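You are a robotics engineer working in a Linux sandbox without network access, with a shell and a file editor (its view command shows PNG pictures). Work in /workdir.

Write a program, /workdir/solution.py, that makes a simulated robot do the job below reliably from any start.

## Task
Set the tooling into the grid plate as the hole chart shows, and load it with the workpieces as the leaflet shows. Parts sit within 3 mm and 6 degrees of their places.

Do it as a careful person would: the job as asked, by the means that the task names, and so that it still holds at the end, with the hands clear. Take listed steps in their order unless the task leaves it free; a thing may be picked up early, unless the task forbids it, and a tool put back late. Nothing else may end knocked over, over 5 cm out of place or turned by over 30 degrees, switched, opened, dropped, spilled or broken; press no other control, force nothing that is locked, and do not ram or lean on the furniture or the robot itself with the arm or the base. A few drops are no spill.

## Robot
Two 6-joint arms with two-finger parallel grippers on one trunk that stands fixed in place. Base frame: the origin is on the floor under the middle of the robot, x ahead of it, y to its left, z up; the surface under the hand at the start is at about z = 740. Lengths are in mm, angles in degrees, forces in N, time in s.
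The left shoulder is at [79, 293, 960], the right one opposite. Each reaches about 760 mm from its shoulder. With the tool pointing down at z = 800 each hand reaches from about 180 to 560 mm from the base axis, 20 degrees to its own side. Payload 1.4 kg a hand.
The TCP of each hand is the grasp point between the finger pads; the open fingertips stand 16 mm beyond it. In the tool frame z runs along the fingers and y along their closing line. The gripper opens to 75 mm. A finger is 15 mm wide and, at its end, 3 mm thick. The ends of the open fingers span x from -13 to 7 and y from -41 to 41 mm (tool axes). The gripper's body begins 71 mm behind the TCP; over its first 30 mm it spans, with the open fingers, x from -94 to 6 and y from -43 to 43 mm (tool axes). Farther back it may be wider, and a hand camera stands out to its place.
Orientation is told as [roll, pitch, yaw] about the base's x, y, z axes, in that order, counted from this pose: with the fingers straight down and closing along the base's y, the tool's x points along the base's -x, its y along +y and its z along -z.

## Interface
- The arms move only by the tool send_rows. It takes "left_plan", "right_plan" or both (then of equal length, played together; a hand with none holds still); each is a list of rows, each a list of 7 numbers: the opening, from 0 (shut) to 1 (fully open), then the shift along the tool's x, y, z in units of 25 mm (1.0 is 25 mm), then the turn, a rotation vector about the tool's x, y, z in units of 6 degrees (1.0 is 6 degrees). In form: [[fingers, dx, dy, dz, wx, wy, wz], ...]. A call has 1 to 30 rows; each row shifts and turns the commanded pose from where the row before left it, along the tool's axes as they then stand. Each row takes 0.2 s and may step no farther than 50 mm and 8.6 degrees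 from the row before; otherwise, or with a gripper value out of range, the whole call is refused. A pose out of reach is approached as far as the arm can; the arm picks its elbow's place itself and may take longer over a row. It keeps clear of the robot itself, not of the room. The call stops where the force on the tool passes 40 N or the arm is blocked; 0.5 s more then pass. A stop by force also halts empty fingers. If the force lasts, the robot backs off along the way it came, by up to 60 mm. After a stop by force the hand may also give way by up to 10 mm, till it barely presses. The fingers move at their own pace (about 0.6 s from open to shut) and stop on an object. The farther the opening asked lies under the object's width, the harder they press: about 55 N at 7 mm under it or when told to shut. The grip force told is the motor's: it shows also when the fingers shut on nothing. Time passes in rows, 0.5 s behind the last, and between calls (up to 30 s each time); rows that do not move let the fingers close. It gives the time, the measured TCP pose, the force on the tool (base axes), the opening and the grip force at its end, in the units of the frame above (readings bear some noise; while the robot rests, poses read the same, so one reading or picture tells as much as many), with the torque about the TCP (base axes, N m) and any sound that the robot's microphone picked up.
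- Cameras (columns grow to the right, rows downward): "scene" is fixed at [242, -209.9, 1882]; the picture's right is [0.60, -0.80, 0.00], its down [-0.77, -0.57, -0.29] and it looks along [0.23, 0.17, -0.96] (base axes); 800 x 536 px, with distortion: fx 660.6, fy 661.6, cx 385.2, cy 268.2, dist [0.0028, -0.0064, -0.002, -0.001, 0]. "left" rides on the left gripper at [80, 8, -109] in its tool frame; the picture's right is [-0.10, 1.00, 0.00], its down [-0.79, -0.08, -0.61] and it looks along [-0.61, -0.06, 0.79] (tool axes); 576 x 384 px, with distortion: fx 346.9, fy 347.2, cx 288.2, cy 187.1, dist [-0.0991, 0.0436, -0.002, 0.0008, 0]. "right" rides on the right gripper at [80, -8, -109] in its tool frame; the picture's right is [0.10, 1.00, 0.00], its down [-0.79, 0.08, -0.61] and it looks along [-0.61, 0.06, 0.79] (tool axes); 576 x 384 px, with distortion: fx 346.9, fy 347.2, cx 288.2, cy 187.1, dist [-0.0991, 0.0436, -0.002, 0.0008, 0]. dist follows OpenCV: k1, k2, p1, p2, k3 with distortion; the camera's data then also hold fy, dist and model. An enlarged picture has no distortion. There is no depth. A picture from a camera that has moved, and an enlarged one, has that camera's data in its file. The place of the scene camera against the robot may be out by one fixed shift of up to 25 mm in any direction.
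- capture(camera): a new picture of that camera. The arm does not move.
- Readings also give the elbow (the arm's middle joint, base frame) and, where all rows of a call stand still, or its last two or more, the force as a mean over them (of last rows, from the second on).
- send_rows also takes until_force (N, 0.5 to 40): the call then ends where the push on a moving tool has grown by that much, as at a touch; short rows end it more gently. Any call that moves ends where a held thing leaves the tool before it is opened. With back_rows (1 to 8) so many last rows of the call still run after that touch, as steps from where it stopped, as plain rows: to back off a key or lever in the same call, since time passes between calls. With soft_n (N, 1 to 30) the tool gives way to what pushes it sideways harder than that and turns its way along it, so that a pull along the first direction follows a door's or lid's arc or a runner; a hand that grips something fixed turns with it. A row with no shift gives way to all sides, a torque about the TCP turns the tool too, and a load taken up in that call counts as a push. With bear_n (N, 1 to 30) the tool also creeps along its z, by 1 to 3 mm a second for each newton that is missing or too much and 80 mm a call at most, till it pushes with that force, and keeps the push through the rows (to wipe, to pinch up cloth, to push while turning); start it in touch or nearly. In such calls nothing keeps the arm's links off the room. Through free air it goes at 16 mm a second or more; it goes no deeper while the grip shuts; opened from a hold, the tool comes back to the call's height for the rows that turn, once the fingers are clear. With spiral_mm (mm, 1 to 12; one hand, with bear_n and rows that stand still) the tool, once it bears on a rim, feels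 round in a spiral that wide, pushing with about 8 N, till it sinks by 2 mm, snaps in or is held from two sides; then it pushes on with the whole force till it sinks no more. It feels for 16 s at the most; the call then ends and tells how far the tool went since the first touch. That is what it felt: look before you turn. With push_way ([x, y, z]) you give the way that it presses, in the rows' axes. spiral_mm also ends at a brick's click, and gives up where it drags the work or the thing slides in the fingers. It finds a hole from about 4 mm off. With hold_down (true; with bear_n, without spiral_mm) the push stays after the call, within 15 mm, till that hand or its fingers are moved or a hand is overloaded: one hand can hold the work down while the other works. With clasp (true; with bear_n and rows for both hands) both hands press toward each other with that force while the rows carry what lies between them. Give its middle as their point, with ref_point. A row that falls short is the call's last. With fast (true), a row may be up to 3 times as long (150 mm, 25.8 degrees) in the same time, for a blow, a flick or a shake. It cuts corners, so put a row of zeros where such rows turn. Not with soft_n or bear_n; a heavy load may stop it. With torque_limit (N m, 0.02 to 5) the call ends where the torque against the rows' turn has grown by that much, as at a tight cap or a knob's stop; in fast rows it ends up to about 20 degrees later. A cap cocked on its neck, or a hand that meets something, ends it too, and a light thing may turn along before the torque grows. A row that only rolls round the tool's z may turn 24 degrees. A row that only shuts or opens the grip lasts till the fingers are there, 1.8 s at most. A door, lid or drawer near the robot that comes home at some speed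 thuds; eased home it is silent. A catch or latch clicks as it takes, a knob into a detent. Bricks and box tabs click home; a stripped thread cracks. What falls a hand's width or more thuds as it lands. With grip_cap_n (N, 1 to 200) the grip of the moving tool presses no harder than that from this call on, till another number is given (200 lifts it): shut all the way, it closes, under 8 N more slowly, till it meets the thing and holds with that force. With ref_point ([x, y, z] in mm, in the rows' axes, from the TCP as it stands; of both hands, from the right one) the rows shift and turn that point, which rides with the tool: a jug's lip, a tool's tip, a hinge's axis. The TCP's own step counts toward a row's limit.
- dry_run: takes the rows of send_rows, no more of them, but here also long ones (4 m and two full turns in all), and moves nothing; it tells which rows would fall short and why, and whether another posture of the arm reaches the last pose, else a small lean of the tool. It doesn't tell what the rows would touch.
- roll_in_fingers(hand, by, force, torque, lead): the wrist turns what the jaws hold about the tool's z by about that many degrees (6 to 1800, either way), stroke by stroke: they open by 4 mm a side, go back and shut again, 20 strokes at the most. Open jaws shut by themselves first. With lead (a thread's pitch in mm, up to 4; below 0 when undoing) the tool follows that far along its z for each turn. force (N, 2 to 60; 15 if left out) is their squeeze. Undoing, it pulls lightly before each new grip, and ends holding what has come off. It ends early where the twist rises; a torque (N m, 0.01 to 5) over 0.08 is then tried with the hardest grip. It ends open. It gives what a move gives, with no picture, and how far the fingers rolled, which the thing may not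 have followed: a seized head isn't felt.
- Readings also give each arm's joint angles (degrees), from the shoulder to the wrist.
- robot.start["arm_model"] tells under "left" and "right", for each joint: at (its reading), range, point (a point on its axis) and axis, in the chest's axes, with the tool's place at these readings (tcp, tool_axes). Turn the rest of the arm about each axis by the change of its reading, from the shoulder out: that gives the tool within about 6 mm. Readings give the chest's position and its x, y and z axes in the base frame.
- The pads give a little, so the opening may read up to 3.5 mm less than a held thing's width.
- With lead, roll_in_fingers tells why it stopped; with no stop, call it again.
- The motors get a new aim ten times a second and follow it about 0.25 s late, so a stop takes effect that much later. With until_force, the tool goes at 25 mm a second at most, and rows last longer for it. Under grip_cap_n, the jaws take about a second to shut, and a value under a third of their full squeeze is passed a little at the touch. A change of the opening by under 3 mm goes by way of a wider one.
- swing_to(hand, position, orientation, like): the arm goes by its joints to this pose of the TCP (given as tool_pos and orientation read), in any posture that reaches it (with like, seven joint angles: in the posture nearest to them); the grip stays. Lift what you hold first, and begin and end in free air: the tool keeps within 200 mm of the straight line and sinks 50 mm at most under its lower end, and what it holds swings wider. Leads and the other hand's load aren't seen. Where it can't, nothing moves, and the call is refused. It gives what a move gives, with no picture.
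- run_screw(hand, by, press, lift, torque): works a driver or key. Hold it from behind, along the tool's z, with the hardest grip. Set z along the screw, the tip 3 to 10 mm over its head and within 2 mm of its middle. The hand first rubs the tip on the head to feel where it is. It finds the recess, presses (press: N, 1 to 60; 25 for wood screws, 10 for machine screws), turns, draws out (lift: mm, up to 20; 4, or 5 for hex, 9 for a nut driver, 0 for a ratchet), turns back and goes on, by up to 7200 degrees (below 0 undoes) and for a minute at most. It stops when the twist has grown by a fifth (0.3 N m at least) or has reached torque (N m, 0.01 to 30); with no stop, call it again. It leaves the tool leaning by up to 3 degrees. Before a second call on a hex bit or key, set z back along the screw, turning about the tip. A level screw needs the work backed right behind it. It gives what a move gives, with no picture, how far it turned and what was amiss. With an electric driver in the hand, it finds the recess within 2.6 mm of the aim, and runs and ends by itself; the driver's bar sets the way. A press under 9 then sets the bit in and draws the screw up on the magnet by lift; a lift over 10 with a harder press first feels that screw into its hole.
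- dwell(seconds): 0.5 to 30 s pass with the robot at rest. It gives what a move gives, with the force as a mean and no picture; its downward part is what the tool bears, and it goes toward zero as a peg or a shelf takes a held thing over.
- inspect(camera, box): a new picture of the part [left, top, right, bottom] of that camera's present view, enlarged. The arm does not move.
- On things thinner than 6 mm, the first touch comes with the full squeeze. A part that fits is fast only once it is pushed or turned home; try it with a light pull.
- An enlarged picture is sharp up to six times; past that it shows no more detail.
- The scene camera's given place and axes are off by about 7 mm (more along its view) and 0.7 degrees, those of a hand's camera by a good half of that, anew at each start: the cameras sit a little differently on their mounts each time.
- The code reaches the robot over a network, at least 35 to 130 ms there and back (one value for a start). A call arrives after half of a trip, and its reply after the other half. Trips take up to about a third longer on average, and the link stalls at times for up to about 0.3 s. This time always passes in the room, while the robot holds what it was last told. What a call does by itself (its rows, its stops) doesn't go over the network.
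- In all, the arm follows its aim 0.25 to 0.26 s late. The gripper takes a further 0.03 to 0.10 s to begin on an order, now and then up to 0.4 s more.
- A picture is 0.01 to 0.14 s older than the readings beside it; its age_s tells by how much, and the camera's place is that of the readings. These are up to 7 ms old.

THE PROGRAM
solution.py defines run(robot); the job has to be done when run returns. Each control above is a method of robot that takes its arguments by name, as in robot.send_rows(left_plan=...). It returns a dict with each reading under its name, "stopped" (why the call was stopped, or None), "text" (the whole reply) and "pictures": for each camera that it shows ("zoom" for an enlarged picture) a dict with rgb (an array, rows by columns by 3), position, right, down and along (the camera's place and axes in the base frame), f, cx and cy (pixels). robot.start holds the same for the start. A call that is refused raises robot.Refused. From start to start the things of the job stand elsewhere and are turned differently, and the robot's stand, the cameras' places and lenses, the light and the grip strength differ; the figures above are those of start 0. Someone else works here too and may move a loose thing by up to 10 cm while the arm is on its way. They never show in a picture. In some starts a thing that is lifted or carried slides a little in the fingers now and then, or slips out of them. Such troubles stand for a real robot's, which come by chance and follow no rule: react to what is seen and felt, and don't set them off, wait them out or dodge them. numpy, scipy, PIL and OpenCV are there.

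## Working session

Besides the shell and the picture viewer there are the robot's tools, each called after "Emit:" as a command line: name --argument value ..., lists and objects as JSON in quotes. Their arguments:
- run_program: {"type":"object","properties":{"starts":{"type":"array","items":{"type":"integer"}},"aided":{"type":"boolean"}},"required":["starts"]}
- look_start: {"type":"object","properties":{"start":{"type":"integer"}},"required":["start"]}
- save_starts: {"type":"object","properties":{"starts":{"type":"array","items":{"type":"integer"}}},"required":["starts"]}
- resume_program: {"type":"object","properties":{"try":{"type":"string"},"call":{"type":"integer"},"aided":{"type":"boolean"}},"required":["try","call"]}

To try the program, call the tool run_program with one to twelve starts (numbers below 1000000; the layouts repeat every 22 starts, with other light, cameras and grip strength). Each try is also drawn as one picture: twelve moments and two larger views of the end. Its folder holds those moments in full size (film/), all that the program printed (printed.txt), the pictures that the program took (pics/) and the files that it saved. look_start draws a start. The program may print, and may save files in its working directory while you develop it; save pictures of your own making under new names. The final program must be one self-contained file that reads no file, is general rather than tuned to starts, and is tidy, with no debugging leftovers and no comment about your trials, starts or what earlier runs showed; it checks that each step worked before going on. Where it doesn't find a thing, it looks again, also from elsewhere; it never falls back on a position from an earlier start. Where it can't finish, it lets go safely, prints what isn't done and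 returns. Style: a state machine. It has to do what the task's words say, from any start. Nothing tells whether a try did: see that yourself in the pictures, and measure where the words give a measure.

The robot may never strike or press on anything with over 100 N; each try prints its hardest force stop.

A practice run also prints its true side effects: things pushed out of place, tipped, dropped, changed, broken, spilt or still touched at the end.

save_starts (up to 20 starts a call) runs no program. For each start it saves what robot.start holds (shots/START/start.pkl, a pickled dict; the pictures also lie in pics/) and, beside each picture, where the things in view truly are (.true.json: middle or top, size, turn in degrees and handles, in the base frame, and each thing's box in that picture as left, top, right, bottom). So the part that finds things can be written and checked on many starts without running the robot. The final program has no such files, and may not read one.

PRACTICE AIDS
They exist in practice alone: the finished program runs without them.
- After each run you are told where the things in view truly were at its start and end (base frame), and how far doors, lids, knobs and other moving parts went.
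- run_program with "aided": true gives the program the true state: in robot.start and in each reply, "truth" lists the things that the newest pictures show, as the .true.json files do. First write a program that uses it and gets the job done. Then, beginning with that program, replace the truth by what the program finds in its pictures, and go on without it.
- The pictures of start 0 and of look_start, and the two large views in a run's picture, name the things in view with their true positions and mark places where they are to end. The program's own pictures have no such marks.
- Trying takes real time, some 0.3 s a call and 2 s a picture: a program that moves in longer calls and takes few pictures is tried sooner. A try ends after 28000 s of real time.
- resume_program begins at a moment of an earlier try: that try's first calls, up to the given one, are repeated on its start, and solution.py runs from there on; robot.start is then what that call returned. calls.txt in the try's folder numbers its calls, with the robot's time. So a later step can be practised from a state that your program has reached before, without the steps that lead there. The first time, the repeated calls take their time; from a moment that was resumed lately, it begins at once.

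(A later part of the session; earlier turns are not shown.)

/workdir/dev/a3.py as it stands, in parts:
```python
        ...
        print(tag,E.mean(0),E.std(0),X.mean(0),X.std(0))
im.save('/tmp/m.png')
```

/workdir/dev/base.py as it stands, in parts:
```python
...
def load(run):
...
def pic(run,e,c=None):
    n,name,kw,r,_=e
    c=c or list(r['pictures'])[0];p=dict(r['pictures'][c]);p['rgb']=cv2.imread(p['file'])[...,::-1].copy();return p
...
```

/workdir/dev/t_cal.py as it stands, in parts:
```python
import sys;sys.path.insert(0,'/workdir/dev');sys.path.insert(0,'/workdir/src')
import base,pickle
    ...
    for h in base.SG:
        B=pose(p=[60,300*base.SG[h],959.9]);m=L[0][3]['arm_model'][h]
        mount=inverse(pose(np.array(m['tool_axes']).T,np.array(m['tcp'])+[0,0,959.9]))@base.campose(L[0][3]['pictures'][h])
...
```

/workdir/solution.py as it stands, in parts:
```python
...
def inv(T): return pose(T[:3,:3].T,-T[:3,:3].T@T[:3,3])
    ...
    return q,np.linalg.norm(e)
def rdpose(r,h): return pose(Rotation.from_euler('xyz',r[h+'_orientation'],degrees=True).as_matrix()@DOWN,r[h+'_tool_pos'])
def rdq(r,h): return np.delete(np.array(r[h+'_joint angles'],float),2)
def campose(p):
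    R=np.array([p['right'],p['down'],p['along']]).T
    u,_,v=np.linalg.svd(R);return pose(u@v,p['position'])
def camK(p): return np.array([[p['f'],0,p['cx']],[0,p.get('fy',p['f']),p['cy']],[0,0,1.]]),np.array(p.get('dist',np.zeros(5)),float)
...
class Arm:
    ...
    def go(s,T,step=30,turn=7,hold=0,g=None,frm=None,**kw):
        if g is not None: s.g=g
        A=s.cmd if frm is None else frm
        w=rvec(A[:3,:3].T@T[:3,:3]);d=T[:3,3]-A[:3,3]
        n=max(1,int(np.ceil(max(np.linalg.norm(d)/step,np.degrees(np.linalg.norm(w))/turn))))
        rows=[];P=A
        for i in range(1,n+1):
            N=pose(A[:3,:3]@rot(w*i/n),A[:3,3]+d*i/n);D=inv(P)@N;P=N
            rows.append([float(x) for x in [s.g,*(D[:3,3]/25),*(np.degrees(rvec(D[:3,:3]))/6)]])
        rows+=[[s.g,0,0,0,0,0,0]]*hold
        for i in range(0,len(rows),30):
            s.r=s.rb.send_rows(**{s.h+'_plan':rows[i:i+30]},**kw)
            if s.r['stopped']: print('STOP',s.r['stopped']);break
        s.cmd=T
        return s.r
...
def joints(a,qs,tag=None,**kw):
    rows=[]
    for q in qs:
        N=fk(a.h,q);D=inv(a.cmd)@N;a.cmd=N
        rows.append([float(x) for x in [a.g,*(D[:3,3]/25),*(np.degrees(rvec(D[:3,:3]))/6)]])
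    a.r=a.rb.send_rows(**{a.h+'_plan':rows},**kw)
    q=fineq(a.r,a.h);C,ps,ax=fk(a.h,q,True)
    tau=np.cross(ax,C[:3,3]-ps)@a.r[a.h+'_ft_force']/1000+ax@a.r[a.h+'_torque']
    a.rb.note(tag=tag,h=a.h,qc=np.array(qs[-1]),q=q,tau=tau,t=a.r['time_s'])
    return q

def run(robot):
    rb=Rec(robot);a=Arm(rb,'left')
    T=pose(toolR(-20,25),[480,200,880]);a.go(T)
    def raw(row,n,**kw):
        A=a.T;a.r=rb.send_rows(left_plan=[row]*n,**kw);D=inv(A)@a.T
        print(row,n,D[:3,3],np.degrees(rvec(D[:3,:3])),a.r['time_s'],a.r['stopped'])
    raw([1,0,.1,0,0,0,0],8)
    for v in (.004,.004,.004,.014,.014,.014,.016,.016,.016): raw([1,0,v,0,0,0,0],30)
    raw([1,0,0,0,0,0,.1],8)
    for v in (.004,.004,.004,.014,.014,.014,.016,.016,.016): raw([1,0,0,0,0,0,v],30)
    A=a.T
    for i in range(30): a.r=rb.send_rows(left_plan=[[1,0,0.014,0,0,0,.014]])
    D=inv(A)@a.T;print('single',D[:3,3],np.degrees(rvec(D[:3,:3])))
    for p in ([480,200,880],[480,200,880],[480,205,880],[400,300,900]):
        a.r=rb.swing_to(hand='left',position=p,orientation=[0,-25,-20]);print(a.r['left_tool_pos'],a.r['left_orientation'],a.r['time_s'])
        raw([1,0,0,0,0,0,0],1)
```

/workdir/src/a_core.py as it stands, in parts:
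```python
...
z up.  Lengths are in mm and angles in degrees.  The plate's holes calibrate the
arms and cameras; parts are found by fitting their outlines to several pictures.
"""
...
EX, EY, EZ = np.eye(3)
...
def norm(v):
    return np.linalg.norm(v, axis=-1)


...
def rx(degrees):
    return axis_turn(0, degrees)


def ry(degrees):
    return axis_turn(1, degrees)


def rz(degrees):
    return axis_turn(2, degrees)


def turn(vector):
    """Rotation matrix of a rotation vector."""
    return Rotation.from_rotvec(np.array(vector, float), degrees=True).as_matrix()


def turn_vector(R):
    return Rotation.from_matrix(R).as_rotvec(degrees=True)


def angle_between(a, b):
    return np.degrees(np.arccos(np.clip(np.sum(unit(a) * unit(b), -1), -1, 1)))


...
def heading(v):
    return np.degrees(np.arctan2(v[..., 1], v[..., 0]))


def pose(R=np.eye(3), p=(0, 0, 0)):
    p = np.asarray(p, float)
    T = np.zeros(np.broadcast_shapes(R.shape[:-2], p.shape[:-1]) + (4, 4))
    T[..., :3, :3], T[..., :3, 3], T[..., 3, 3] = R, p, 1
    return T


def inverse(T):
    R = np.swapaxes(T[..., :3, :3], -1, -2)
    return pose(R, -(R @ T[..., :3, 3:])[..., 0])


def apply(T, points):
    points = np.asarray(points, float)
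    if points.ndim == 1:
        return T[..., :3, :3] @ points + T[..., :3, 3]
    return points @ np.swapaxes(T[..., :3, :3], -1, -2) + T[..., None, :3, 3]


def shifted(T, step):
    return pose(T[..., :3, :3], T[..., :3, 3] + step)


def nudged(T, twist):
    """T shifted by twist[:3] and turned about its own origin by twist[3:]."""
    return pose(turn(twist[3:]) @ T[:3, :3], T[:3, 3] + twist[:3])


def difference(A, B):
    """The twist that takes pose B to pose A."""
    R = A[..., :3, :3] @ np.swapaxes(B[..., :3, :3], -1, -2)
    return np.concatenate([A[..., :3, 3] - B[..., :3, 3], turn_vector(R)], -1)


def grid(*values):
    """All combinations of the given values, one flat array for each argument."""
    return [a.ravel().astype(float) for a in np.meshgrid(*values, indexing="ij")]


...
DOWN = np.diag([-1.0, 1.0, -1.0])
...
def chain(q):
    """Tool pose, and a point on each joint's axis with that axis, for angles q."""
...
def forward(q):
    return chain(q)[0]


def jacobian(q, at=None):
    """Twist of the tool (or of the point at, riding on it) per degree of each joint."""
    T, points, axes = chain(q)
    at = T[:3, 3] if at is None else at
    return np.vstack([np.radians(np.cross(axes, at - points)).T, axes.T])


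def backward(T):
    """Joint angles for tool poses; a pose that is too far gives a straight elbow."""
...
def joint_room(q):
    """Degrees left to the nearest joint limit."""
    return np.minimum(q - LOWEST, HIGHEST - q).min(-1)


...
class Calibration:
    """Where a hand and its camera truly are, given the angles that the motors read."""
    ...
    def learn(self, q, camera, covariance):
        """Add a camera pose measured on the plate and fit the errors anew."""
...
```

```bash
cd /workdir; cat > src/c_view.py <<'E'
from a_core import *  # dev
# --------------------------------------------------------------------- pictures

PITCH, PLATE_TOP, HOLE_RADIUS = 25.0, 15.0, 4.3
HOLES = np.array([[(row - 3) * PITCH, (4 - column) * PITCH, PLATE_TOP]
                  for row in range(7) for column in range(9)])


def reported_pose(picture):
    axes = np.array([picture["right"], picture["down"], picture["along"]]).T
    return pose(Rotation.from_matrix(axes).as_matrix(), picture["position"])


class View:
    """A picture without distortion, and the pose of the camera that took it."""

    def __init__(self, picture, camera, T):
        self.rgb = np.ascontiguousarray(picture["rgb"], np.uint8)
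        self.f, self.middle = picture["f"], np.array([picture["cx"], picture["cy"]])
        self.size = np.array(self.rgb.shape[1::-1])
        self.camera, self.T = camera, T

    @property
    def eye(self):
        return self.T[:3, 3]

    def depth(self, points):
        return (points - self.eye) @ self.T[:3, 2]

    def project(self, points):
        local = (points - self.eye) @ self.T[:3, :3]
        return self.middle + self.f * local[..., :2] / np.maximum(local[..., 2:], 1.0)

    def contains(self, pixels, border=2):
        return ((pixels >= border) & (pixels <= self.size - 1 - border)).all(-1)

    def rays(self, pixels):
        flat = (pixels - self.middle) / self.f
        return flat @ self.T[:3, :2].T + self.T[:3, 2]

    def at_height(self, pixels, z):
        rays = self.rays(pixels)
        return self.eye + rays * (z - self.eye[2]) / np.minimum(rays[..., 2:], -1e-3)


def dark_spots(view):
    """Middles (pixels) of the dark round spots that have the size of the plate's holes."""
    grey = cv2.GaussianBlur(view.rgb.astype(np.float32).mean(2), (0, 0), 0.7)
    light = grey / (1 + cv2.morphologyEx(grey, cv2.MORPH_CLOSE, np.ones((41, 41), np.uint8)))
    count, labels, boxes, _ = cv2.connectedComponentsWithStats((light < 0.66).astype(np.uint8))
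    spots = []
    for label, (x, y, w, h, area) in enumerate(boxes):
        if area < 6 or max(w, h) > 45 or not view.contains(np.array([[x, y], [x + w, y + h]])).all():
            continue
        window = np.s_[y - 2:y + h + 2, x - 2:x + w + 2]
        near = cv2.dilate((labels[window] == label).astype(np.uint8), np.ones((3, 3), np.uint8))
        m = cv2.moments(np.clip((0.82 - light[window]) / 0.25, 0, 1) * near)
        spread = np.array([[m["mu20"], m["mu11"]], [m["mu11"], m["mu02"]]]) / m["m00"]
        middle = np.array([m["m10"], m["m01"]]) / m["m00"] + [x - 2, y - 2]
        flat = view.at_height(middle + [[0, 0], [1, 0], [0, 1]], PLATE_TOP)[:, :2]
        scale = (flat[1:] - flat[0]).T
        across = 4 * np.sqrt(np.abs(np.linalg.eigvalsh(scale @ spread @ scale.T)))
        filled = m["m00"] / (4 * np.pi * np.sqrt(abs(np.linalg.det(spread))) + 1e-9)
        if filled > 0.88 and across[0] > 5.5 and across[1] < 13:
            spots.append(middle)
    return np.array(spots).reshape(-1, 2)


def largest_lattice(points):
    """The largest square lattice of the plate's pitch among points: {cell: index}."""
    tree, best = cKDTree(points), {}
    around = np.array(list(itertools.product((-1, 0, 1), repeat=2)))
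    for seed, point in enumerate(points):
        step = points[tree.query(point, 2)[1][-1] % len(points)] - point
        if seed in best.values() or not 0.75 < norm(step) / PITCH < 1.2:
            continue
        axes = rz((heading(step) + 45) % 90 - 45)[:2, :2] * PITCH
        gaps, nearest = tree.query(point + around @ axes.T)
        cells = {tuple(c): i for c, gap, i in zip(around, gaps, nearest) if gap < 8}
        for _ in range(9):
            if len(cells) < 7:
                break
            H = cv2.findHomography(np.array(list(cells), float), points[list(cells.values())])[0]
            if H is None:
                break
            wider = np.unique((np.array(list(cells))[:, None] + around).reshape(-1, 2), axis=0)
            gaps, nearest = tree.query(cv2.perspectiveTransform(wider[None].astype(float), H)[0])
            cells = {tuple(c): i for c, gap, i in zip(wider, gaps, nearest) if gap < 1.6}
        best = max(best, cells, key=len)
    return best


def pixel_motion(view, points, about):
    """How points move in the picture per unit of their twist about a given point."""
    local = (points - view.eye) @ view.T[:3, :3]
    shift = view.T[:3, :2].T - local[:, :2, None] / local[:, 2, None, None] * view.T[:3, 2]
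    shift = shift * view.f / local[:, 2, None, None]
    return np.concatenate([shift, np.radians(np.cross((points - about)[:, None], shift))], -1)


def locate_by_lattice(view, trusted):
    """Camera pose and its covariance from the plate's holes, or None.

    Which hole is which follows from the lattice's extent or, if the view's pose is
    trusted, from that pose.
    """
    spots = dark_spots(view)
    flat = view.at_height(spots, PLATE_TOP)[:, :2]
    cells = largest_lattice(flat) if len(spots) >= 20 else {}
    if len(cells) < 20:
        return None
    index, used = np.array(list(cells)), list(cells.values())
    if (np.ptp(index, axis=0) == [6, 8]).all():
        index = index - index.min(0) - [3, 4]
    else:
        offset = (flat[used] / PITCH - index).mean(0)
        index = index + np.round(offset)
        if not trusted or abs(offset - np.round(offset)).max() > 0.3 or (abs(index) > [3, 4]).any():
            return None
    holes = np.column_stack([index * PITCH, np.full(len(index), PLATE_TOP)])
    M = cv2.estimateAffinePartial2D(flat[used], index * PITCH, method=cv2.LMEDS)[0]
    view.T = pose(rz(heading(M[:, 0])), [*M[:, 2], 0]) @ view.T
    upward = view.T[2, :3]
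    for round_ in range(10):
        miss = spots[used] - view.project(holes)
        trust = 1 / (1 + (round_ > 4) * (norm(miss) / 0.3) ** 2)
        J = -(pixel_motion(view, holes, view.eye) * trust[:, None, None]).reshape(-1, 6)
        view.T = nudged(view.T, np.linalg.lstsq(J, (miss * trust[:, None]).ravel(), rcond=None)[0])
    if np.median(norm(miss)) > 0.5 or angle_between(upward, view.T[2, :3]) > 15:
        return None
    return view.T, np.linalg.inv(J.T @ J) * 0.15 ** 2
E
cat > src/e_arm.py <<'E'
from c_view import *  # dev
# ------------------------------------------------------------------------- arms

FULL_OPENING, TABLE_HEIGHT = 75.0, 740.0


class Stopped(Exception):
    """A move ended before its last row."""


class Arm:
    """One arm: its readings, its commanded pose and its moves through joint space."""

    FRICTION = np.array([0.3, 1.1, -0.8, 0.7, 0.65, 0.6])

    def __init__(self, rig, side):
        self.rig, self.side = rig, side
        self.sign = 1 if side == "left" else -1
        start = rig.robot.start
        self.origin = np.array(start["chest position"]) + [*start["arm_model"][side]["point"][0][:2], 0]
        self.q, self.slack, self.grip = None, np.zeros(6), FULL_OPENING
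        self.read(start)
        self.aim = self.reading
        mount = inverse(shifted(self.reading, self.origin)) @ reported_pose(start["pictures"][side])
        self.model = Calibration(pose(p=self.origin - TABLE_HEIGHT * EZ), mount)
        self.parked = np.array([80.0 * self.sign, 0, 20, -20, 0, 0])

    def read(self, reply):
        """Take over the readings; joint angles and tool pose refine each other."""
        def value(name):
            return np.array(reply[f"{self.side}_{name}"], float)

        R = Rotation.from_euler("xyz", value("orientation"), degrees=True).as_matrix()
        self.reading = pose(R @ DOWN, value("tool_pos") - self.origin)
        q = np.delete(value("joint angles"), 2) - [0, 0, 90, 90, 90, 0]
        q *= [-self.sign, 1, 1, 1, self.sign, self.sign]
        weight = np.repeat([0.4, 1, 1], [3, 3, 6])
        miss = np.concatenate([difference(self.reading, forward(q)), np.zeros(6)])
        q += np.linalg.lstsq(np.vstack([jacobian(q), np.eye(6)]) * weight[:, None], miss * weight,
                             rcond=None)[0]
        if self.q is not None:
            self.slack = np.clip(self.slack + self.q - q, -Calibration.PLAY, Calibration.PLAY)
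        self.q, self.opening, self.force = q, float(value("opening")), value("ft_force")

    @property
    def tool(self):
        return self.model.tool(self.q + self.slack)

    @property
    def commanded(self):
        return backward(self.aim)

    def play(self, postures, **options):
        """Command one posture after the other, a row each."""
        rows = []
        for T in forward(np.array(postures)):
            step = inverse(self.aim) @ T
            shift, twist = step[:3, 3].round(1), turn_vector(step[:3, :3]).round(2)
            self.aim = self.aim @ pose(turn(twist), shift)
            rows.append([float(x) for x in (self.grip / FULL_OPENING, *shift / 25, *twist / 6)])
        for first in range(0, len(rows), 30):
            reply = self.rig.call("send_rows", **{f"{self.side}_plan": rows[first:first + 30]}, **options)
            if reply["stopped"]:
                self.aim = self.reading
                raise Stopped(reply["stopped"])

    def steps(self, waypoints, speed=40.0):
        """Postures for rows that pass through the waypoints at speed mm a row."""
        postures = [self.commanded]
        for q in waypoints:
            line = np.linspace(postures[-1], q, 13)
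            T = forward(line)
            move = difference(T[1:], T[:-1]) * 12
            count = max(norm(move[:, :3]).max() / speed, norm(move[:, 3:]).max() / min(8, speed / 2), 1)
            postures += list(np.linspace(postures[-1], q, int(np.ceil(count)) + 1)[1:])
        return postures[1:]

    def move(self, *waypoints, speed=40.0):
        self.play(self.steps(waypoints, speed) + [waypoints[-1]])

    def anchor(self):
        """Set the commanded pose absolutely, which ends the drift of relative rows."""
        angles = Rotation.from_matrix(self.aim[:3, :3] @ DOWN).as_euler("xyz", degrees=True).round(1)
        position = (self.aim[:3, 3] + self.origin).round(1)
        self.rig.call("swing_to", hand=self.side, position=position.tolist(), orientation=angles.tolist())
        self.aim = pose(Rotation.from_euler("xyz", angles, degrees=True).as_matrix() @ DOWN,
                        position - self.origin)

    def set_grip(self, opening, **options):
        self.grip = float(np.clip(opening, 0, FULL_OPENING))
        self.play([self.commanded], **options)


class Rig:
    """The robot's two arms and three cameras."""

    def __init__(self, robot):
        self.robot = robot
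        self.arms = {side: Arm(self, side) for side in ("left", "right")}
        self.scene_camera = shifted(reported_pose(robot.start["pictures"]["scene"]), -TABLE_HEIGHT * EZ)

    def call(self, control, **arguments):
        reply = getattr(self.robot, control)(**arguments)
        for arm in self.arms.values():
            arm.read(reply)
        return reply

    def other(self, arm):
        return self.arms["right" if arm.side == "left" else "left"]

    def move_frame(self, T):
        self.scene_camera = T @ self.scene_camera
        for arm in self.arms.values():
            arm.model = Calibration(T @ arm.model.base, arm.model.mount)

    def camera_pose(self, camera):
        arm = self.arms.get(camera)
        return arm.tool @ arm.model.mount if arm else self.scene_camera

    def look(self, camera, points=None, margin=0.0):
        """A picture of the whole view, or one enlarged to the points with a margin (mm)."""
        whole = View(self.robot.start["pictures"][camera], camera, self.camera_pose(camera))
        middle, half = whole.size / 2, whole.size / 2
        if points is not None:
            points = np.reshape(points, (-1, 3))
            pad = (margin * whole.f / np.maximum(whole.depth(points), 30))[:, None]
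            low, high = (whole.project(points) - pad).min(0), (whole.project(points) + pad).max(0)
            half = half * np.clip(((high - low) / whole.size).max(), 1 / 6, 1)
            flat = ((low + high) / 2 - whole.middle) / whole.f
            bulge = self.robot.start["pictures"][camera]["dist"][0] * min(flat @ flat, 0.7)
            middle = np.clip(whole.middle + flat * whole.f * (1 + bulge), half, whole.size - half)
        box = np.concatenate([middle - half, middle + half]).round().astype(int).tolist()
        return View(self.robot.inspect(camera=camera, box=box)["pictures"]["zoom"], camera, whole.T)


def looking_at(arm, target, azimuth, elevation, distance, lift=12.0, roll=0.0):
    """Tool poses whose camera sees target, lift degrees off its axis, away from the fingers."""
    R = rz(azimuth) @ ry(elevation)
    axes = R @ rx(roll) @ ry(-np.asarray(lift)) @ np.array([[0, 0, 1], [1, 0, 0], [0, 1, 0.0]])
    return pose(axes, target - R[..., 0] * np.asarray(distance)[..., None]) @ inverse(arm.model.mount)
E
cat > dev/rec.py <<'E'
import pickle,time,traceback
np.set_printoptions(precision=2,suppress=True,linewidth=200)
class Rec:
    def __init__(s,robot):
        global REC;REC=s
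        s.r=robot;s.start=robot.start;s.Refused=robot.Refused;s.f=open('log.pkl','wb');s.n=0;s.truth=robot.start.get('truth');s.t=0;s.put('start',{},robot.start)
    def put(s,name,kw,r,dt=0):
        s.truth=r.get('truth',s.truth);s.t=r.get('time_s',s.t);s.last=r
        r=dict(r);r['pictures']={c:{k:v for k,v in p.items() if k!='rgb'} for c,p in r.get('pictures',{}).items()}
        pickle.dump((s.n,name,kw,r,dt),s.f);s.f.flush();s.n+=1
    def note(s,**kw):
        pickle.dump((s.n-1,'note',kw,{},0),s.f);s.f.flush()
    def __getattr__(s,name):
        def f(**kw):
            t=time.time();r=getattr(s.r,name)(**kw);s.put(name,kw,r,time.time()-t);return r
        return f
E
cat > dev/build.sh <<'E'
#!/bin/bash
# usage: build.sh file...   (concatenate, dropping '# dev' lines)
cd /workdir; for f in "$@"; do grep -v '  # dev$' $f; echo; echo; done > solution.py; python -m py_compile solution.py
E
chmod +x dev/build.sh
cat > dev/boot.py <<'E'
def boot(robot,n=14):
    rig=Rig(Rec(robot))
    for a in rig.arms.values(): a.move(a.parked)
    for y in (0,150,-150):
        v=rig.look('scene',[[x,y+d,15] for x in(400,700) for d in(-200,200)]);T0=v.T
        f=locate_by_lattice(v,False)
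        if f: break
    M=f[0]@inverse(T0);c=apply(inverse(M),[0,0,15]);c=T0[:3,3]+(c-T0[:3,3])*(15-T0[2,3])/(c[2]-T0[2,3])
    F=inverse(pose(rz(-heading(M[:3,0])),[c[0],c[1],0]));rig.move_frame(F);rig.scene_camera=f[0];REC.note(view=f[0],tag='scene')
    print('plate',c,heading(M[:3,0]),difference(f[0],F@T0),np.sqrt(np.diag(f[1])))
    for a in rig.arms.values():
        az,el,di,ro,li=grid(np.arange(-110,111,10),[35,45,55,65,75],[200,260,320,400,480],[-30,0,30],[5,14])
        done=[]
        for k in range(n):
            T=looking_at(a,np.array([0,0,15.]),az,el,di,li,ro);q=a.model.angles(T)
            _,P,_=chain(q);P=apply(a.model.base,P.reshape(-1,3)).reshape(-1,6,3)
            ok=(joint_room(q)>0)&(T[:,2,3]>90)&(T[:,0,3]<60)&(P[:,4,0]<70)&(P[:,4,2]>150)&(norm((T[:,:2,3]-a.model.base[:2,3]))>220)&(T[:,0,3]-a.model.base[0,3]>150)&(a.sign*(a.model.base[1,3]-T[:,1,3])<420)
            if len(a.model.samples)<2: ok&=(di>=320)&(li>10)&(ro==0)
            sc=np.array([1.5,1,1,1,1,.7])
            i=np.argmax(np.where(ok,np.min([norm((q-d)*sc) for d in done],0) if done else -abs(q[:,4:]).sum(1),-1e9));done.append(q[i])
            up=lambda q:q-[0,15,0,0,0,0]
            a.move(up(a.commanded),up(q[i]),q[i]);v=rig.look(a.side,HOLES,50 if k<4 else 20);T0=v.T
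            f=locate_by_lattice(v,len(a.model.samples)>=4)
            if f:
                REC.note(view=f[0],tag='cal',cov=f[1],q=a.q+a.slack,h=a.side)
                r=a.model.learn(a.q+a.slack,*f);print(a.side,q[i].round(),difference(f[0]@inverse(a.model.mount),T0@inverse(a.model.mount)),r[-1].round(1))
            else: print('no plate',q[i])
        print(a.model.errors,r)
        a.move(up(a.commanded),a.parked)
    L,R=(rig.arms[s].model.base[:3,3] for s in('left','right'))
    rig.F=pose(rz(heading(L-R)-90),[*(L+R)[:2]/2,0])@pose(p=[-60,0,-740])
    REC.note(tag='models',F=rig.F,m={s:dict(a.model.__dict__) for s,a in rig.arms.items()})
    return rig
def best_look(a,X,az,el,di,li=(12,),zmin=45):
    az,el,di,li,ro=grid(az,el,di,li,[0,-20,20])
    T=looking_at(a,X,az,el,di,li,ro);q=a.model.angles(T);C=T@a.model.mount
    ok=(joint_room(q)>0)&(T[:,2,3]>zmin+15)&(C[:,2,3]>zmin+15)&(T[:,0,3]<110)&(apply(T,[-44,0,-166])[:,0]<80)&(norm((T[:,:2,3]-a.model.base[:2,3]))>220)&(C[:,0,3]-a.model.base[0,3]>110)&(a.sign*(a.model.base[1,3]-T[:,1,3])<420)
    if not ok.any(): return None
    return q[np.argmin(np.where(ok,np.arange(len(ok)),1e9))]
def hop(a,q,d=14): a.move(a.commanded-[0,d,0,0,0,0],q-[0,d,0,0,0,0],q)
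E
cat > dev/e5.py <<'E'
def run(robot):
    rig=boot(robot);L,R=rig.arms['left'],rig.arms['right']
    for a in (L,R):
        for t in robot.start['truth']:
            X=apply(rig.F,t['centre'])
            if (t['centre'][1]>0)!=(a is L): continue
            v=rig.look('scene',X,45);REC.note(view=v.T,tag='part',t=t,X=X)
            az0=heading(X-a.model.base[:3,3])
            for az,el in ((az0+np.array([30,15,45,0]),[20,25,30]),(az0-np.array([40,25,55,10]),[50,45,40,60,35])):
                q=best_look(a,X,az,el,[180,210,240,280],li=(8,0))
                if q is None: print('no look',t['name']);continue
                hop(a,q);v=rig.look(a.side,X,max(t['size'])*.5+4);REC.note(view=v.T,tag='part',t=t,X=X)
        a.move(a.commanded-[0,14,0,0,0,0],a.parked)
    for y in (-330,0,330):
        v=rig.look('scene',[[x,y+d,0] for x in(-150,250) for d in(-200,200)]);REC.note(view=v.T,tag='wide')
    print(REC.t)
E
dev/build.sh src/a_core.py src/c_view.py src/e_arm.py dev/rec.py dev/boot.py dev/e5.py
```

```text
(no output)
```

Emit:
run_program --starts '[0,3,20]' --aided true

```text
start 0: the program ran to its end; ended at 301 s after 144 calls; force stops 0; side effects: none; picture: runs/009_start0/film.png
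truly, at the start (base frame, mm): vee block middle [453.0, 326.0, 758.0], turned 84.0 degrees; vee block middle [660.0, 42.0, 758.0], turned 180.0 degrees; stepped shaft middle [639.0, -526.0, 752.0], turned -106.0 degrees; support stud middle [246.0, 147.0, 756.0], turned 112.0 degrees; support stud middle [307.0, 80.0, 756.0], turned 170.0 degrees; support stud middle [518.0, 286.0, 746.0], turned 179.0 degrees; support stud middle [293.0, 210.0, 756.0], turned 112.0 degrees; blank nameplate middle [522.0, -437.0, 761.0], turned -90.0 degrees; ring mandrel middle [550.0, 10.0, 757.0], turned -127.0 degrees; brass bearing ring middle [378.0, -422.0, 747.0], turned 98.0 degrees; ring mandrel middle [645.0, -51.0, 757.0], turned 75.0 degrees; black bearing ring middle [551.0, -545.0, 747.0], turned 180.0 degrees; knob nest middle [395.0, 11.0, 752.0], turned 6.0 degrees; green knob middle [469.0, -429.0, 762.0], turned -118.0 degrees; blue knob middle [392.0, -291.0, 752.0], turned -87.0 degrees; orange knob middle [399.0, -65.0, 750.0], turned -79.0 degrees
truly, at the end (base frame, mm): vee block middle [453.0, 326.0, 758.0], turned 84.0 degrees; vee block middle [660.0, 42.0, 758.0], turned 180.0 degrees; stepped shaft middle [639.0, -526.0, 752.0], turned -106.0 degrees; support stud middle [246.0, 147.0, 756.0], turned 112.0 degrees; support stud middle [307.0, 80.0, 756.0], turned 170.0 degrees; support stud middle [518.0, 286.0, 746.0], turned 179.0 degrees; support stud middle [293.0, 210.0, 756.0], turned 112.0 degrees; blank nameplate middle [522.0, -437.0, 761.0], turned -90.0 degrees; ring mandrel middle [550.0, 10.0, 757.0], turned -127.0 degrees; brass bearing ring middle [378.0, -422.0, 747.0], turned 98.0 degrees; ring mandrel middle [645.0, -51.0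, 757.0], turned 75.0 degrees; black bearing ring middle [551.0, -545.0, 747.0], turned 180.0 degrees; knob nest middle [395.0, 11.0, 752.0], turned 6.0 degrees; green knob middle [469.0, -429.0, 762.0], turned -118.0 degrees; blue knob middle [392.0, -291.0, 752.0], turned -87.0 degrees; orange knob middle [399.0, -65.0, 750.0], turned -79.0 degrees
.47 -0.25] 0.5
left [-67.  18.  -2. -41.  24.  91.] [1.59 1.65 1.58 0.09 0.89 0.22] 1.0
left [-38.  45. -14. -63. -13. -58.] [ 1.73  0.01 -0.41 -0.02  0.03  0.04] 1.5
left [-18.  26. -12. -22. -30. -13.] [-0.17  0.65 -0.17 -0.02  0.04  0.06] 1.5
left [-43.  47. -15. -62.  -1.  61.] [-0.26  0.57 -0.33  0.14 -0.02  0.05] 2.3
left [-38.  68. -60. -28.  -6. -79.] [ 0.04 -0.01  0.05 -0.02 -0.04 -0.01] 0.6
left [-62.  36. -20. -33.  31.  18.] [ 0.41  0.36  0.39 -0.06 -0.04  0.07] 1.5
left [-26.   6.  14. -51. -14. -59.] [ 0.21  0.38 -0.17 -0.01  0.08  0.05] 1.5
left [-40.  22. -16. -24.   9. -40.] [ 0.01  0.15 -0.47  0.04  0.13  0.09] 3.0
left [-39.  21. -14. -24. -14.  40.] [-0.32 -0.02  0.05 -0.04  0.03 -0.05] 1.3
left [-21.  54. -48.  -9. -30. -21.] [-0.07 -0.03 -0.31  0.05  0.07 -0.03] 1.5
left [-16.  29. -15. -36. -19. -87.] [ 0.06  0.29  0.13  0.14 -0.07  0.07] 3.0
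[ 5.71  0.45 -7.72  0.08 -0.33 -0.17 -0.02 -0.18 -0.38 -0.56  0.16  0.55  0.    0.   -0.01 -0.04 -0.11  0.   -1.3  -0.61  1.46 -0.35 -0.61  0.01] [3.07 5.75 1.03 1.05 1.71 1.46 2.92 1.15 1.5  1.95 2.98 1.28 1.38 3.02]
right [ 18.  -7.  11. -26.   1.  -4.] [ 6.33 -3.87 -1.06 -0.57 -0.12  2.51] 0.0
right [  41.   49.  -34.  -14.  -31. -100.] [ 4.86 -1.23  1.15 -1.16  0.5  -0.34] 0.1
right [  1.  61. -54.  -5.  21.  92.] [ 0.25 -1.33 -0.09 -0.04 -0.26 -0.01] 0.7
right [-20.   6.  12. -32.  32. 102.] [-0.87 -0.6   1.02 -0.22 -0.09 -0.16] 2.4
right [  56.  -10.   28.  -41.  -28. -104.] [-0.42 -1.76 -0.14  0.08  0.31  0.06] 1.5
right [ 27.  36.  -4. -48. -16. 104.] [-0.71  0.24 -0.36  0.24  0.15  0.12] 2.4
right [ 12.  58. -48. -13.  12. -28.] [ 0.06 -0.48  0.08 -0.05 -0.04 -0.04] 1.2
right [ 22.  16.  35. -86.  -7. -62.] [ 0.1  -0.36  0.15 -0.05 -0.13 -0.03] 1.8
right [  12.   39.   -8.  -43.   18. -110.] [-0.11  0.06  0.02  0.05  0.12  0.01] 1.5
right [ 18.  16.  33. -85.   7.  46.] [ 0.34 -0.05  0.34 -0.06 -0.11 -0.  ] 1.8
right [ -4.  38. -11. -31.  35.  31.] [ 0.13 -0.28 -0.09  0.05 -0.05 -0.06] 1.6
right [ 43.  27.   5. -45. -34. -33.] [-0.64  0.81  0.4  -0.05 -0.04  0.1 ] 3.7
right [ 30.  63. -52.  -8. -21.  49.] [ 0.05  0.09 -0.18  0.09  0.02 -0.01] 1.3
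right [  4. -30.  43. -48.   8.  49.] [ 0.22 -0.34 -0.05 -0.04 -0.02 -0.09] 1.8
[12.47  2.03 -8.72 -0.01 -1.29 -0.43 -0.05  0.57 -0.08  1.05  0.72  2.91  0.    0.    0.01  0.01  0.04  0.    0.93 -1.82 -5.07 -0.08 -0.38  0.01] [3.49 2.34 1.34 3.97 1.98 2.57 0.94 1.62 1.53 1.92 1.68 3.98 1.48 1.77]
no look support stud
no look support stud
300.8

start 3: the program ran to its end; ended at 306 s after 150 calls; force stops 0; side effects: none; picture: runs/009_start3/film.png
truly, at the start (base frame, mm): vee block middle [522.0, 237.0, 750.0], turned -97.0 degrees; vee block middle [396.0, 225.0, 758.0], turned 21.0 degrees; stepped shaft middle [606.0, -346.0, 764.0], turned 150.0 degrees; support stud middle [581.0, 299.0, 756.0], turned 49.0 degrees; support stud middle [358.0, 99.0, 756.0], turned -95.0 degrees; support stud middle [451.0, 61.0, 756.0], turned -159.0 degrees; support stud middle [428.0, 128.0, 756.0], turned -57.0 degrees; blank nameplate middle [580.0, -492.0, 761.0], turned -90.0 degrees; ring mandrel middle [414.0, -108.0, 757.0], turned -81.0 degrees; brass bearing ring middle [642.0, -435.0, 759.0], turned 115.0 degrees; ring mandrel middle [637.0, 281.0, 757.0], turned 67.0 degrees; black bearing ring middle [653.0, -605.0, 747.0], turned 25.0 degrees; knob nest middle [453.0, -41.0, 753.0], turned -168.0 degrees; green knob middle [422.0, -385.0, 750.0], turned -3.0 degrees; blue knob middle [462.0, -542.0, 750.0], turned -128.0 degrees; orange knob middle [443.0, -201.0, 750.0], turned 158.0 degrees
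truly, at the end (base frame, mm): vee block middle [522.0, 237.0, 750.0], turned -97.0 degrees; vee block middle [396.0, 225.0, 758.0], turned 21.0 degrees; stepped shaft middle [606.0, -346.0, 764.0], turned 150.0 degrees; support stud middle [581.0, 299.0, 756.0], turned 49.0 degrees; support stud middle [358.0, 99.0, 756.0], turned -95.0 degrees; support stud middle [451.0, 61.0, 756.0], turned -159.0 degrees; support stud middle [428.0, 128.0, 756.0], turned -57.0 degrees; blank nameplate middle [580.0, -492.0, 761.0], turned -90.0 degrees; ring mandrel middle [414.0, -108.0, 757.0], turned -81.0 degrees; brass bearing ring middle [642.0, -435.0, 759.0], turned 115.0 degrees; ring mandrel middle [637.0, 281.0, 757.0], turned 67.0 degrees; black bearing ring middle [653.0, -605.0, 747.0], turned 25.0 degrees; knob nest middle [453.0, -41.0, 753.0], turned -168.0 degrees; green knob middle [422.0, -385.0, 750.0], turned -3.0 degrees; blue knob middle [462.0, -542.0, 750.0], turned -128.0 degrees; orange knob middle [443.0, -201.0, 750.0], turned 158.0 degrees
2  0.71 -0.21] 0.5
left [-21.  37. -29. -26. -31.  -4.] [-0.22 -0.1   0.02  0.03  0.09 -0.09] 1.0
left [-65.  45. -45. -15.  32.  22.] [-1.38 -1.25 -0.23  0.04  0.02 -0.26] 3.5
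left [-59.  22.  -6. -47.  15.  74.] [ 0.41  0.36  0.03 -0.04  0.07  0.02] 1.1
left [-29.  20.  -5. -49. -12. -56.] [ 0.36 -0.28  0.18  0.06 -0.04  0.  ] 1.5
left [-46.  35. -38. -22.  -1.  58.] [ 0.75  0.53 -0.04  0.09 -0.04  0.13] 2.4
left [-35.  47. -57. -11.   4. -53.] [ 0.58  0.05 -0.27  0.03  0.04 -0.01] 1.7
left [-43.  47. -26. -56.   1. -36.] [ 0.04 -0.22 -0.09 -0.08  0.12  0.01] 2.9
left [-39.  46. -24. -57.  -7.  41.] [ 0.26  0.08  0.73  0.01 -0.08  0.04] 2.4
left [-38.  68. -58. -43. -12. -56.] [ 0.16  0.28 -0.61  0.04  0.05  0.06] 1.5
left [-51.  47. -62.  -6.  16. -11.] [ 0.17  0.04  0.08 -0.03  0.03 -0.01] 0.9
left [-60.  28. -18. -34.  26.   6.] [ 0.53  0.28 -0.09 -0.04 -0.02  0.09] 1.9
[15.95 -5.62 -6.62 -0.04 -0.66 -0.52 -0.06 -0.11  0.39 -1.28  0.05  0.01  0.   -0.   -0.01 -0.06  0.02  0.   -1.22 -2.45  0.83  0.   -0.43  0.05] [1.72 1.16 1.51 2.06 5.13 1.32 1.93 2.13 1.77 2.86 2.67 1.49 0.85 1.89]
right [ 10.  46. -39. -19.   2.   4.] [ 10.72 -10.57  -1.16   2.69   1.6   -6.64] 0.0
right [ 40.  -9.  24. -40. -25. -44.] [-3.4  -7.8  -6.83  0.25 -0.6   0.2 ] 0.1
right [ -9. -17.  33. -50.  15.  69.] [ 3.11 -4.66  2.12  0.32 -0.34  0.09] 0.4
right [  28.   35.  -33.  -16.  -15. -112.] [-0.71 -0.91 -0.04 -0.12  0.13 -0.02] 0.8
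right [  5.  25.  20. -80.  13. -22.] [ 0.3  -0.89  0.35 -0.04 -0.07  0.04] 1.7
right [ 16.  43. -18. -42.  -7. 112.] [-0.07  0.4   0.41  0.03 -0.05  0.1 ] 1.9
right [-22.  26. -19. -14.  29.  81.] [ 0.3  -0.16  0.07 -0.05 -0.08 -0.06] 1.4
right [  2.  72. -68.  -6.  21.  90.] [-2.41 -0.76 -0.46 -0.17 -0.01 -0.03] 7.3
right [ 26.  33.   9. -66. -22. -93.] [ 0.27  0.36 -0.21 -0.06  0.06  0.04] 1.7
right [ -6.   2.   5. -25.  19.  -2.] [ 0.05 -0.35 -0.45 -0.03 -0.01 -0.01] 1.7
right [ 26.  37.  -1. -55. -27.   1.] [ 0.38  0.49  0.57 -0.07  0.06  0.09] 3.2
right [ 22.  -7.  37. -65. -14.  27.] [-0.05  0.04 -0.21  0.16  0.03  0.05] 3.0
right [ 49.  26. -14.  -8. -31. -47.] [ 0.97  0.63  0.13  0.13 -0.12 -0.06] 3.3
right [  5.  62. -51. -14.  19. -72.] [ 0.4  -0.01  0.5   0.02  0.07 -0.01] 1.6
[ 19.8  -12.23  -8.4   -0.22  -1.23  -0.92  -0.1    0.48  -0.04   1.29   2.19  -6.17   0.    -0.     0.01   0.04   0.01   0.     2.72   0.33  -2.23   0.13   0.06   0.05] [ 3.16  2.54  1.92  1.63  2.66  2.25  2.49 12.67  1.52  1.58  3.4   3.01  3.2   1.62]
306.2

start 20: the program ran to its end; ended at 311 s after 145 calls; force stops 0; side effects: none; picture: runs/009_start20/film.png
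truly, at the start (base frame, mm): vee block middle [333.0, 222.0, 758.0], turned -122.0 degrees; vee block middle [563.0, 639.0, 758.0], turned -102.0 degrees; stepped shaft middle [661.0, 52.0, 752.0], turned 92.0 degrees; support stud middle [650.0, 295.0, 756.0], turned -105.0 degrees; support stud middle [396.0, 411.0, 746.0], turned 88.0 degrees; support stud middle [353.0, 332.0, 756.0], turned -152.0 degrees; support stud middle [281.0, 420.0, 756.0], turned -32.0 degrees; blank nameplate middle [510.0, -161.0, 761.0], turned -87.0 degrees; ring mandrel middle [358.0, 552.0, 757.0], turned -180.0 degrees; brass bearing ring middle [561.0, -253.0, 747.0], turned -165.0 degrees; ring mandrel middle [482.0, 593.0, 757.0], turned 53.0 degrees; black bearing ring middle [405.0, 86.0, 747.0], turned 5.0 degrees; knob nest middle [482.0, 394.0, 759.0], turned -90.0 degrees; green knob middle [554.0, -67.0, 762.0], turned -28.0 degrees; blue knob middle [490.0, 9.0, 750.0], turned -32.0 degrees; orange knob middle [496.0, -272.0, 750.0], turned 163.0 degrees
truly, at the end (base frame, mm): vee block middle [333.0, 222.0, 758.0], turned -122.0 degrees; vee block middle [563.0, 639.0, 758.0], turned -102.0 degrees; stepped shaft middle [661.0, 52.0, 752.0], turned 92.0 degrees; support stud middle [650.0, 295.0, 756.0], turned -105.0 degrees; support stud middle [396.0, 411.0, 746.0], turned 88.0 degrees; support stud middle [353.0, 332.0, 756.0], turned -152.0 degrees; support stud middle [281.0, 420.0, 756.0], turned -32.0 degrees; blank nameplate middle [510.0, -161.0, 761.0], turned -87.0 degrees; ring mandrel middle [358.0, 552.0, 757.0], turned -180.0 degrees; brass bearing ring middle [561.0, -253.0, 747.0], turned -165.0 degrees; ring mandrel middle [482.0,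 593.0, 757.0], turned 53.0 degrees; black bearing ring middle [405.0, 86.0, 747.0], turned 5.0 degrees; knob nest middle [482.0, 394.0, 759.0], turned -90.0 degrees; green knob middle [554.0, -67.0, 762.0], turned -28.0 degrees; blue knob middle [490.0, 9.0, 750.0], turned -32.0 degrees; orange knob middle [496.0, -272.0, 750.0], turned 163.0 degrees
17.  73.] [-0.52  0.64 -0.51  0.05  0.19 -0.12] 1.4
left [  -7.   61.  -52.   -7.  -13. -101.] [-0.18  0.93  0.66 -0.15  0.    0.11] 2.1
left [-11. -31.  44. -42.   6. -41.] [ 0.32 -0.95 -0.42 -0.04  0.02 -0.17] 3.2
left [ -8.  34.  -2. -46. -17. 110.] [-0.48  0.77 -0.35  0.1   0.25  0.12] 3.1
left [-11.  13.  37. -86.  -6.  39.] [ 0.64  0.06 -0.36  0.22  0.03  0.1 ] 3.8
left [ -7.  66. -53. -10.  -9.  69.] [-0.42  0.34  0.17  0.04  0.1   0.07] 2.3
left [ -23.   36.   -5.  -44.   16. -104.] [ 0.2   0.14 -0.08 -0.01  0.09 -0.05] 1.4
left [ -6.  16.  31. -78. -20. -70.] [ 0.1   0.01  0.   -0.09  0.02  0.13] 3.1
left [ 19.  36. -20. -10. -36. -54.] [ 0.56  0.62  0.02  0.04 -0.1   0.08] 2.6
left [-32.  25.  17. -61.  31. 104.] [ 0.07  0.37  0.34  0.02 -0.01  0.01] 1.6
left [-55.   8.  10. -15.  28.  46.] [-0.78 -0.34 -0.25 -0.17  0.02 -0.06] 4.1
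[ 1.17  1.96 -6.23  0.02 -1.24  0.54  0.06  0.55  0.46 -0.12  0.38  3.2   0.   -0.01  0.    0.13  0.14  0.   -1.06  1.59  2.98 -0.23  0.01 -0.07] [3.03 3.2  1.38 3.65 1.77 4.3  2.63 3.39 2.71 1.95 3.11 2.74 2.01 4.07]
right [ 43.  47. -49. -20.   3.   2.] [-1.97 19.    2.32  1.8  -5.42  4.77] 0.0
right [ 46.  11.   4. -42.  -3. -16.] [-2.7   3.21  2.1  -0.24  0.04  0.33] 1.3
right [ 18.  56. -61. -11.  23.  91.] [-2.55  3.04  3.29  0.91 -1.5   0.31] 3.6
right [ 23.  22.  -6. -40.  21.  66.] [ -5.27  -1.82 -12.25  -0.89   2.45  -0.04] 31.2
right [ 55.  30. -31. -21.  -8. -78.] [ 0.08 -1.27  1.24 -0.47 -0.02  0.03] 1.9
right [ 40.  52. -25. -59.   6. -47.] [-0.18 -0.68 -0.94 -0.08 -0.08 -0.25] 1.7
right [ 37.  59. -41. -45.  19.  62.] [-1.26 -0.82 -0.5  -0.12  0.23 -0.01] 1.8
right [ 17.  45. -43.  -8.  35.  16.] [ 0.47 -0.95 -0.98  0.07  0.14 -0.17] 3.3
right [ 61.  59. -59.  -5. -29. -27.] [-1.03  0.51  0.16 -0.04 -0.14  0.14] 2.8
right [ 44.  39. -11. -59.  -2.  30.] [ 0.92  0.21  0.87  0.13  0.02 -0.13] 4.4
right [ 62.  16.   2. -46. -18. -82.] [-0.91  0.1   0.55  0.21  0.09  0.14] 3.6
right [ 62.  28. -15. -23. -27. -17.] [-0.49  0.49  0.14  0.   -0.08  0.23] 4.1
right [ 21.  26. -13. -29.  31.  -1.] [ 0.65  0.07 -0.03  0.    0.    0.01] 2.1
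right [ 32.  40. -44. -14.   1.  62.] [ 0.37  0.79 -0.3  -0.07  0.03  0.03] 3.3
[-14.67  -0.64  -5.35  -0.48  -0.54   0.81   0.09   0.58  -0.76  -4.1    0.66   4.29   0.    -0.01  -0.02  -0.04   0.13   0.    -3.13   0.89  -0.39   0.46  -0.35  -0.06] [ 4.46  3.   43.01 18.42  3.74  2.82  4.05  6.43  2.4   4.59  3.26  3.92  1.78  3.31]
no look vee block
no look support stud
310.4
```

```bash
cd /workdir; cat > dev/ld.py <<'E'
import sys;sys.path.insert(0,'/workdir/dev');sys.path.insert(0,'/workdir/src')
import base,pickle
from c_view import *
def views(run,tags=None):
    L=base.load(run);out=[];last=None
    for e in L:
        if e[1]=='inspect': last=e
        if e[1]=='note' and 'view' in e[2] and (tags is None or e[2].get('tag') in tags):
            v=View(base.pic(run,last),last[2]['camera'],e[2]['view']);v.note=e[2];v.n=last[0];out.append(v)
    return out
def mont(ims,cols,size=None,out='/tmp/m.png',labels=None):
    size=size or ims[0].shape[1::-1]
    ims=[cv2.resize(np.ascontiguousarray(i),size,interpolation=cv2.INTER_AREA) for i in ims]
    for k,i in enumerate(ims): cv2.putText(i,str(labels[k] if labels else k),(2,14),0,.5,(255,255,0),1)
    while len(ims)%cols: ims.append(0*ims[0])
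    cv2.imwrite(out,np.vstack([np.hstack(ims[i:i+cols]) for i in range(0,len(ims),cols)])[...,::-1])
E
python - <<'E'
import sys;sys.path.insert(0,'/workdir/dev')
from ld import *
V=[v for v in views('runs/009_start0',['part']) if v.camera!='scene']
mont([v.rgb[::-1,::-1] for v in V],5,(384,256),labels=[v.n for v in V])
E
```

```text
(no output)
```

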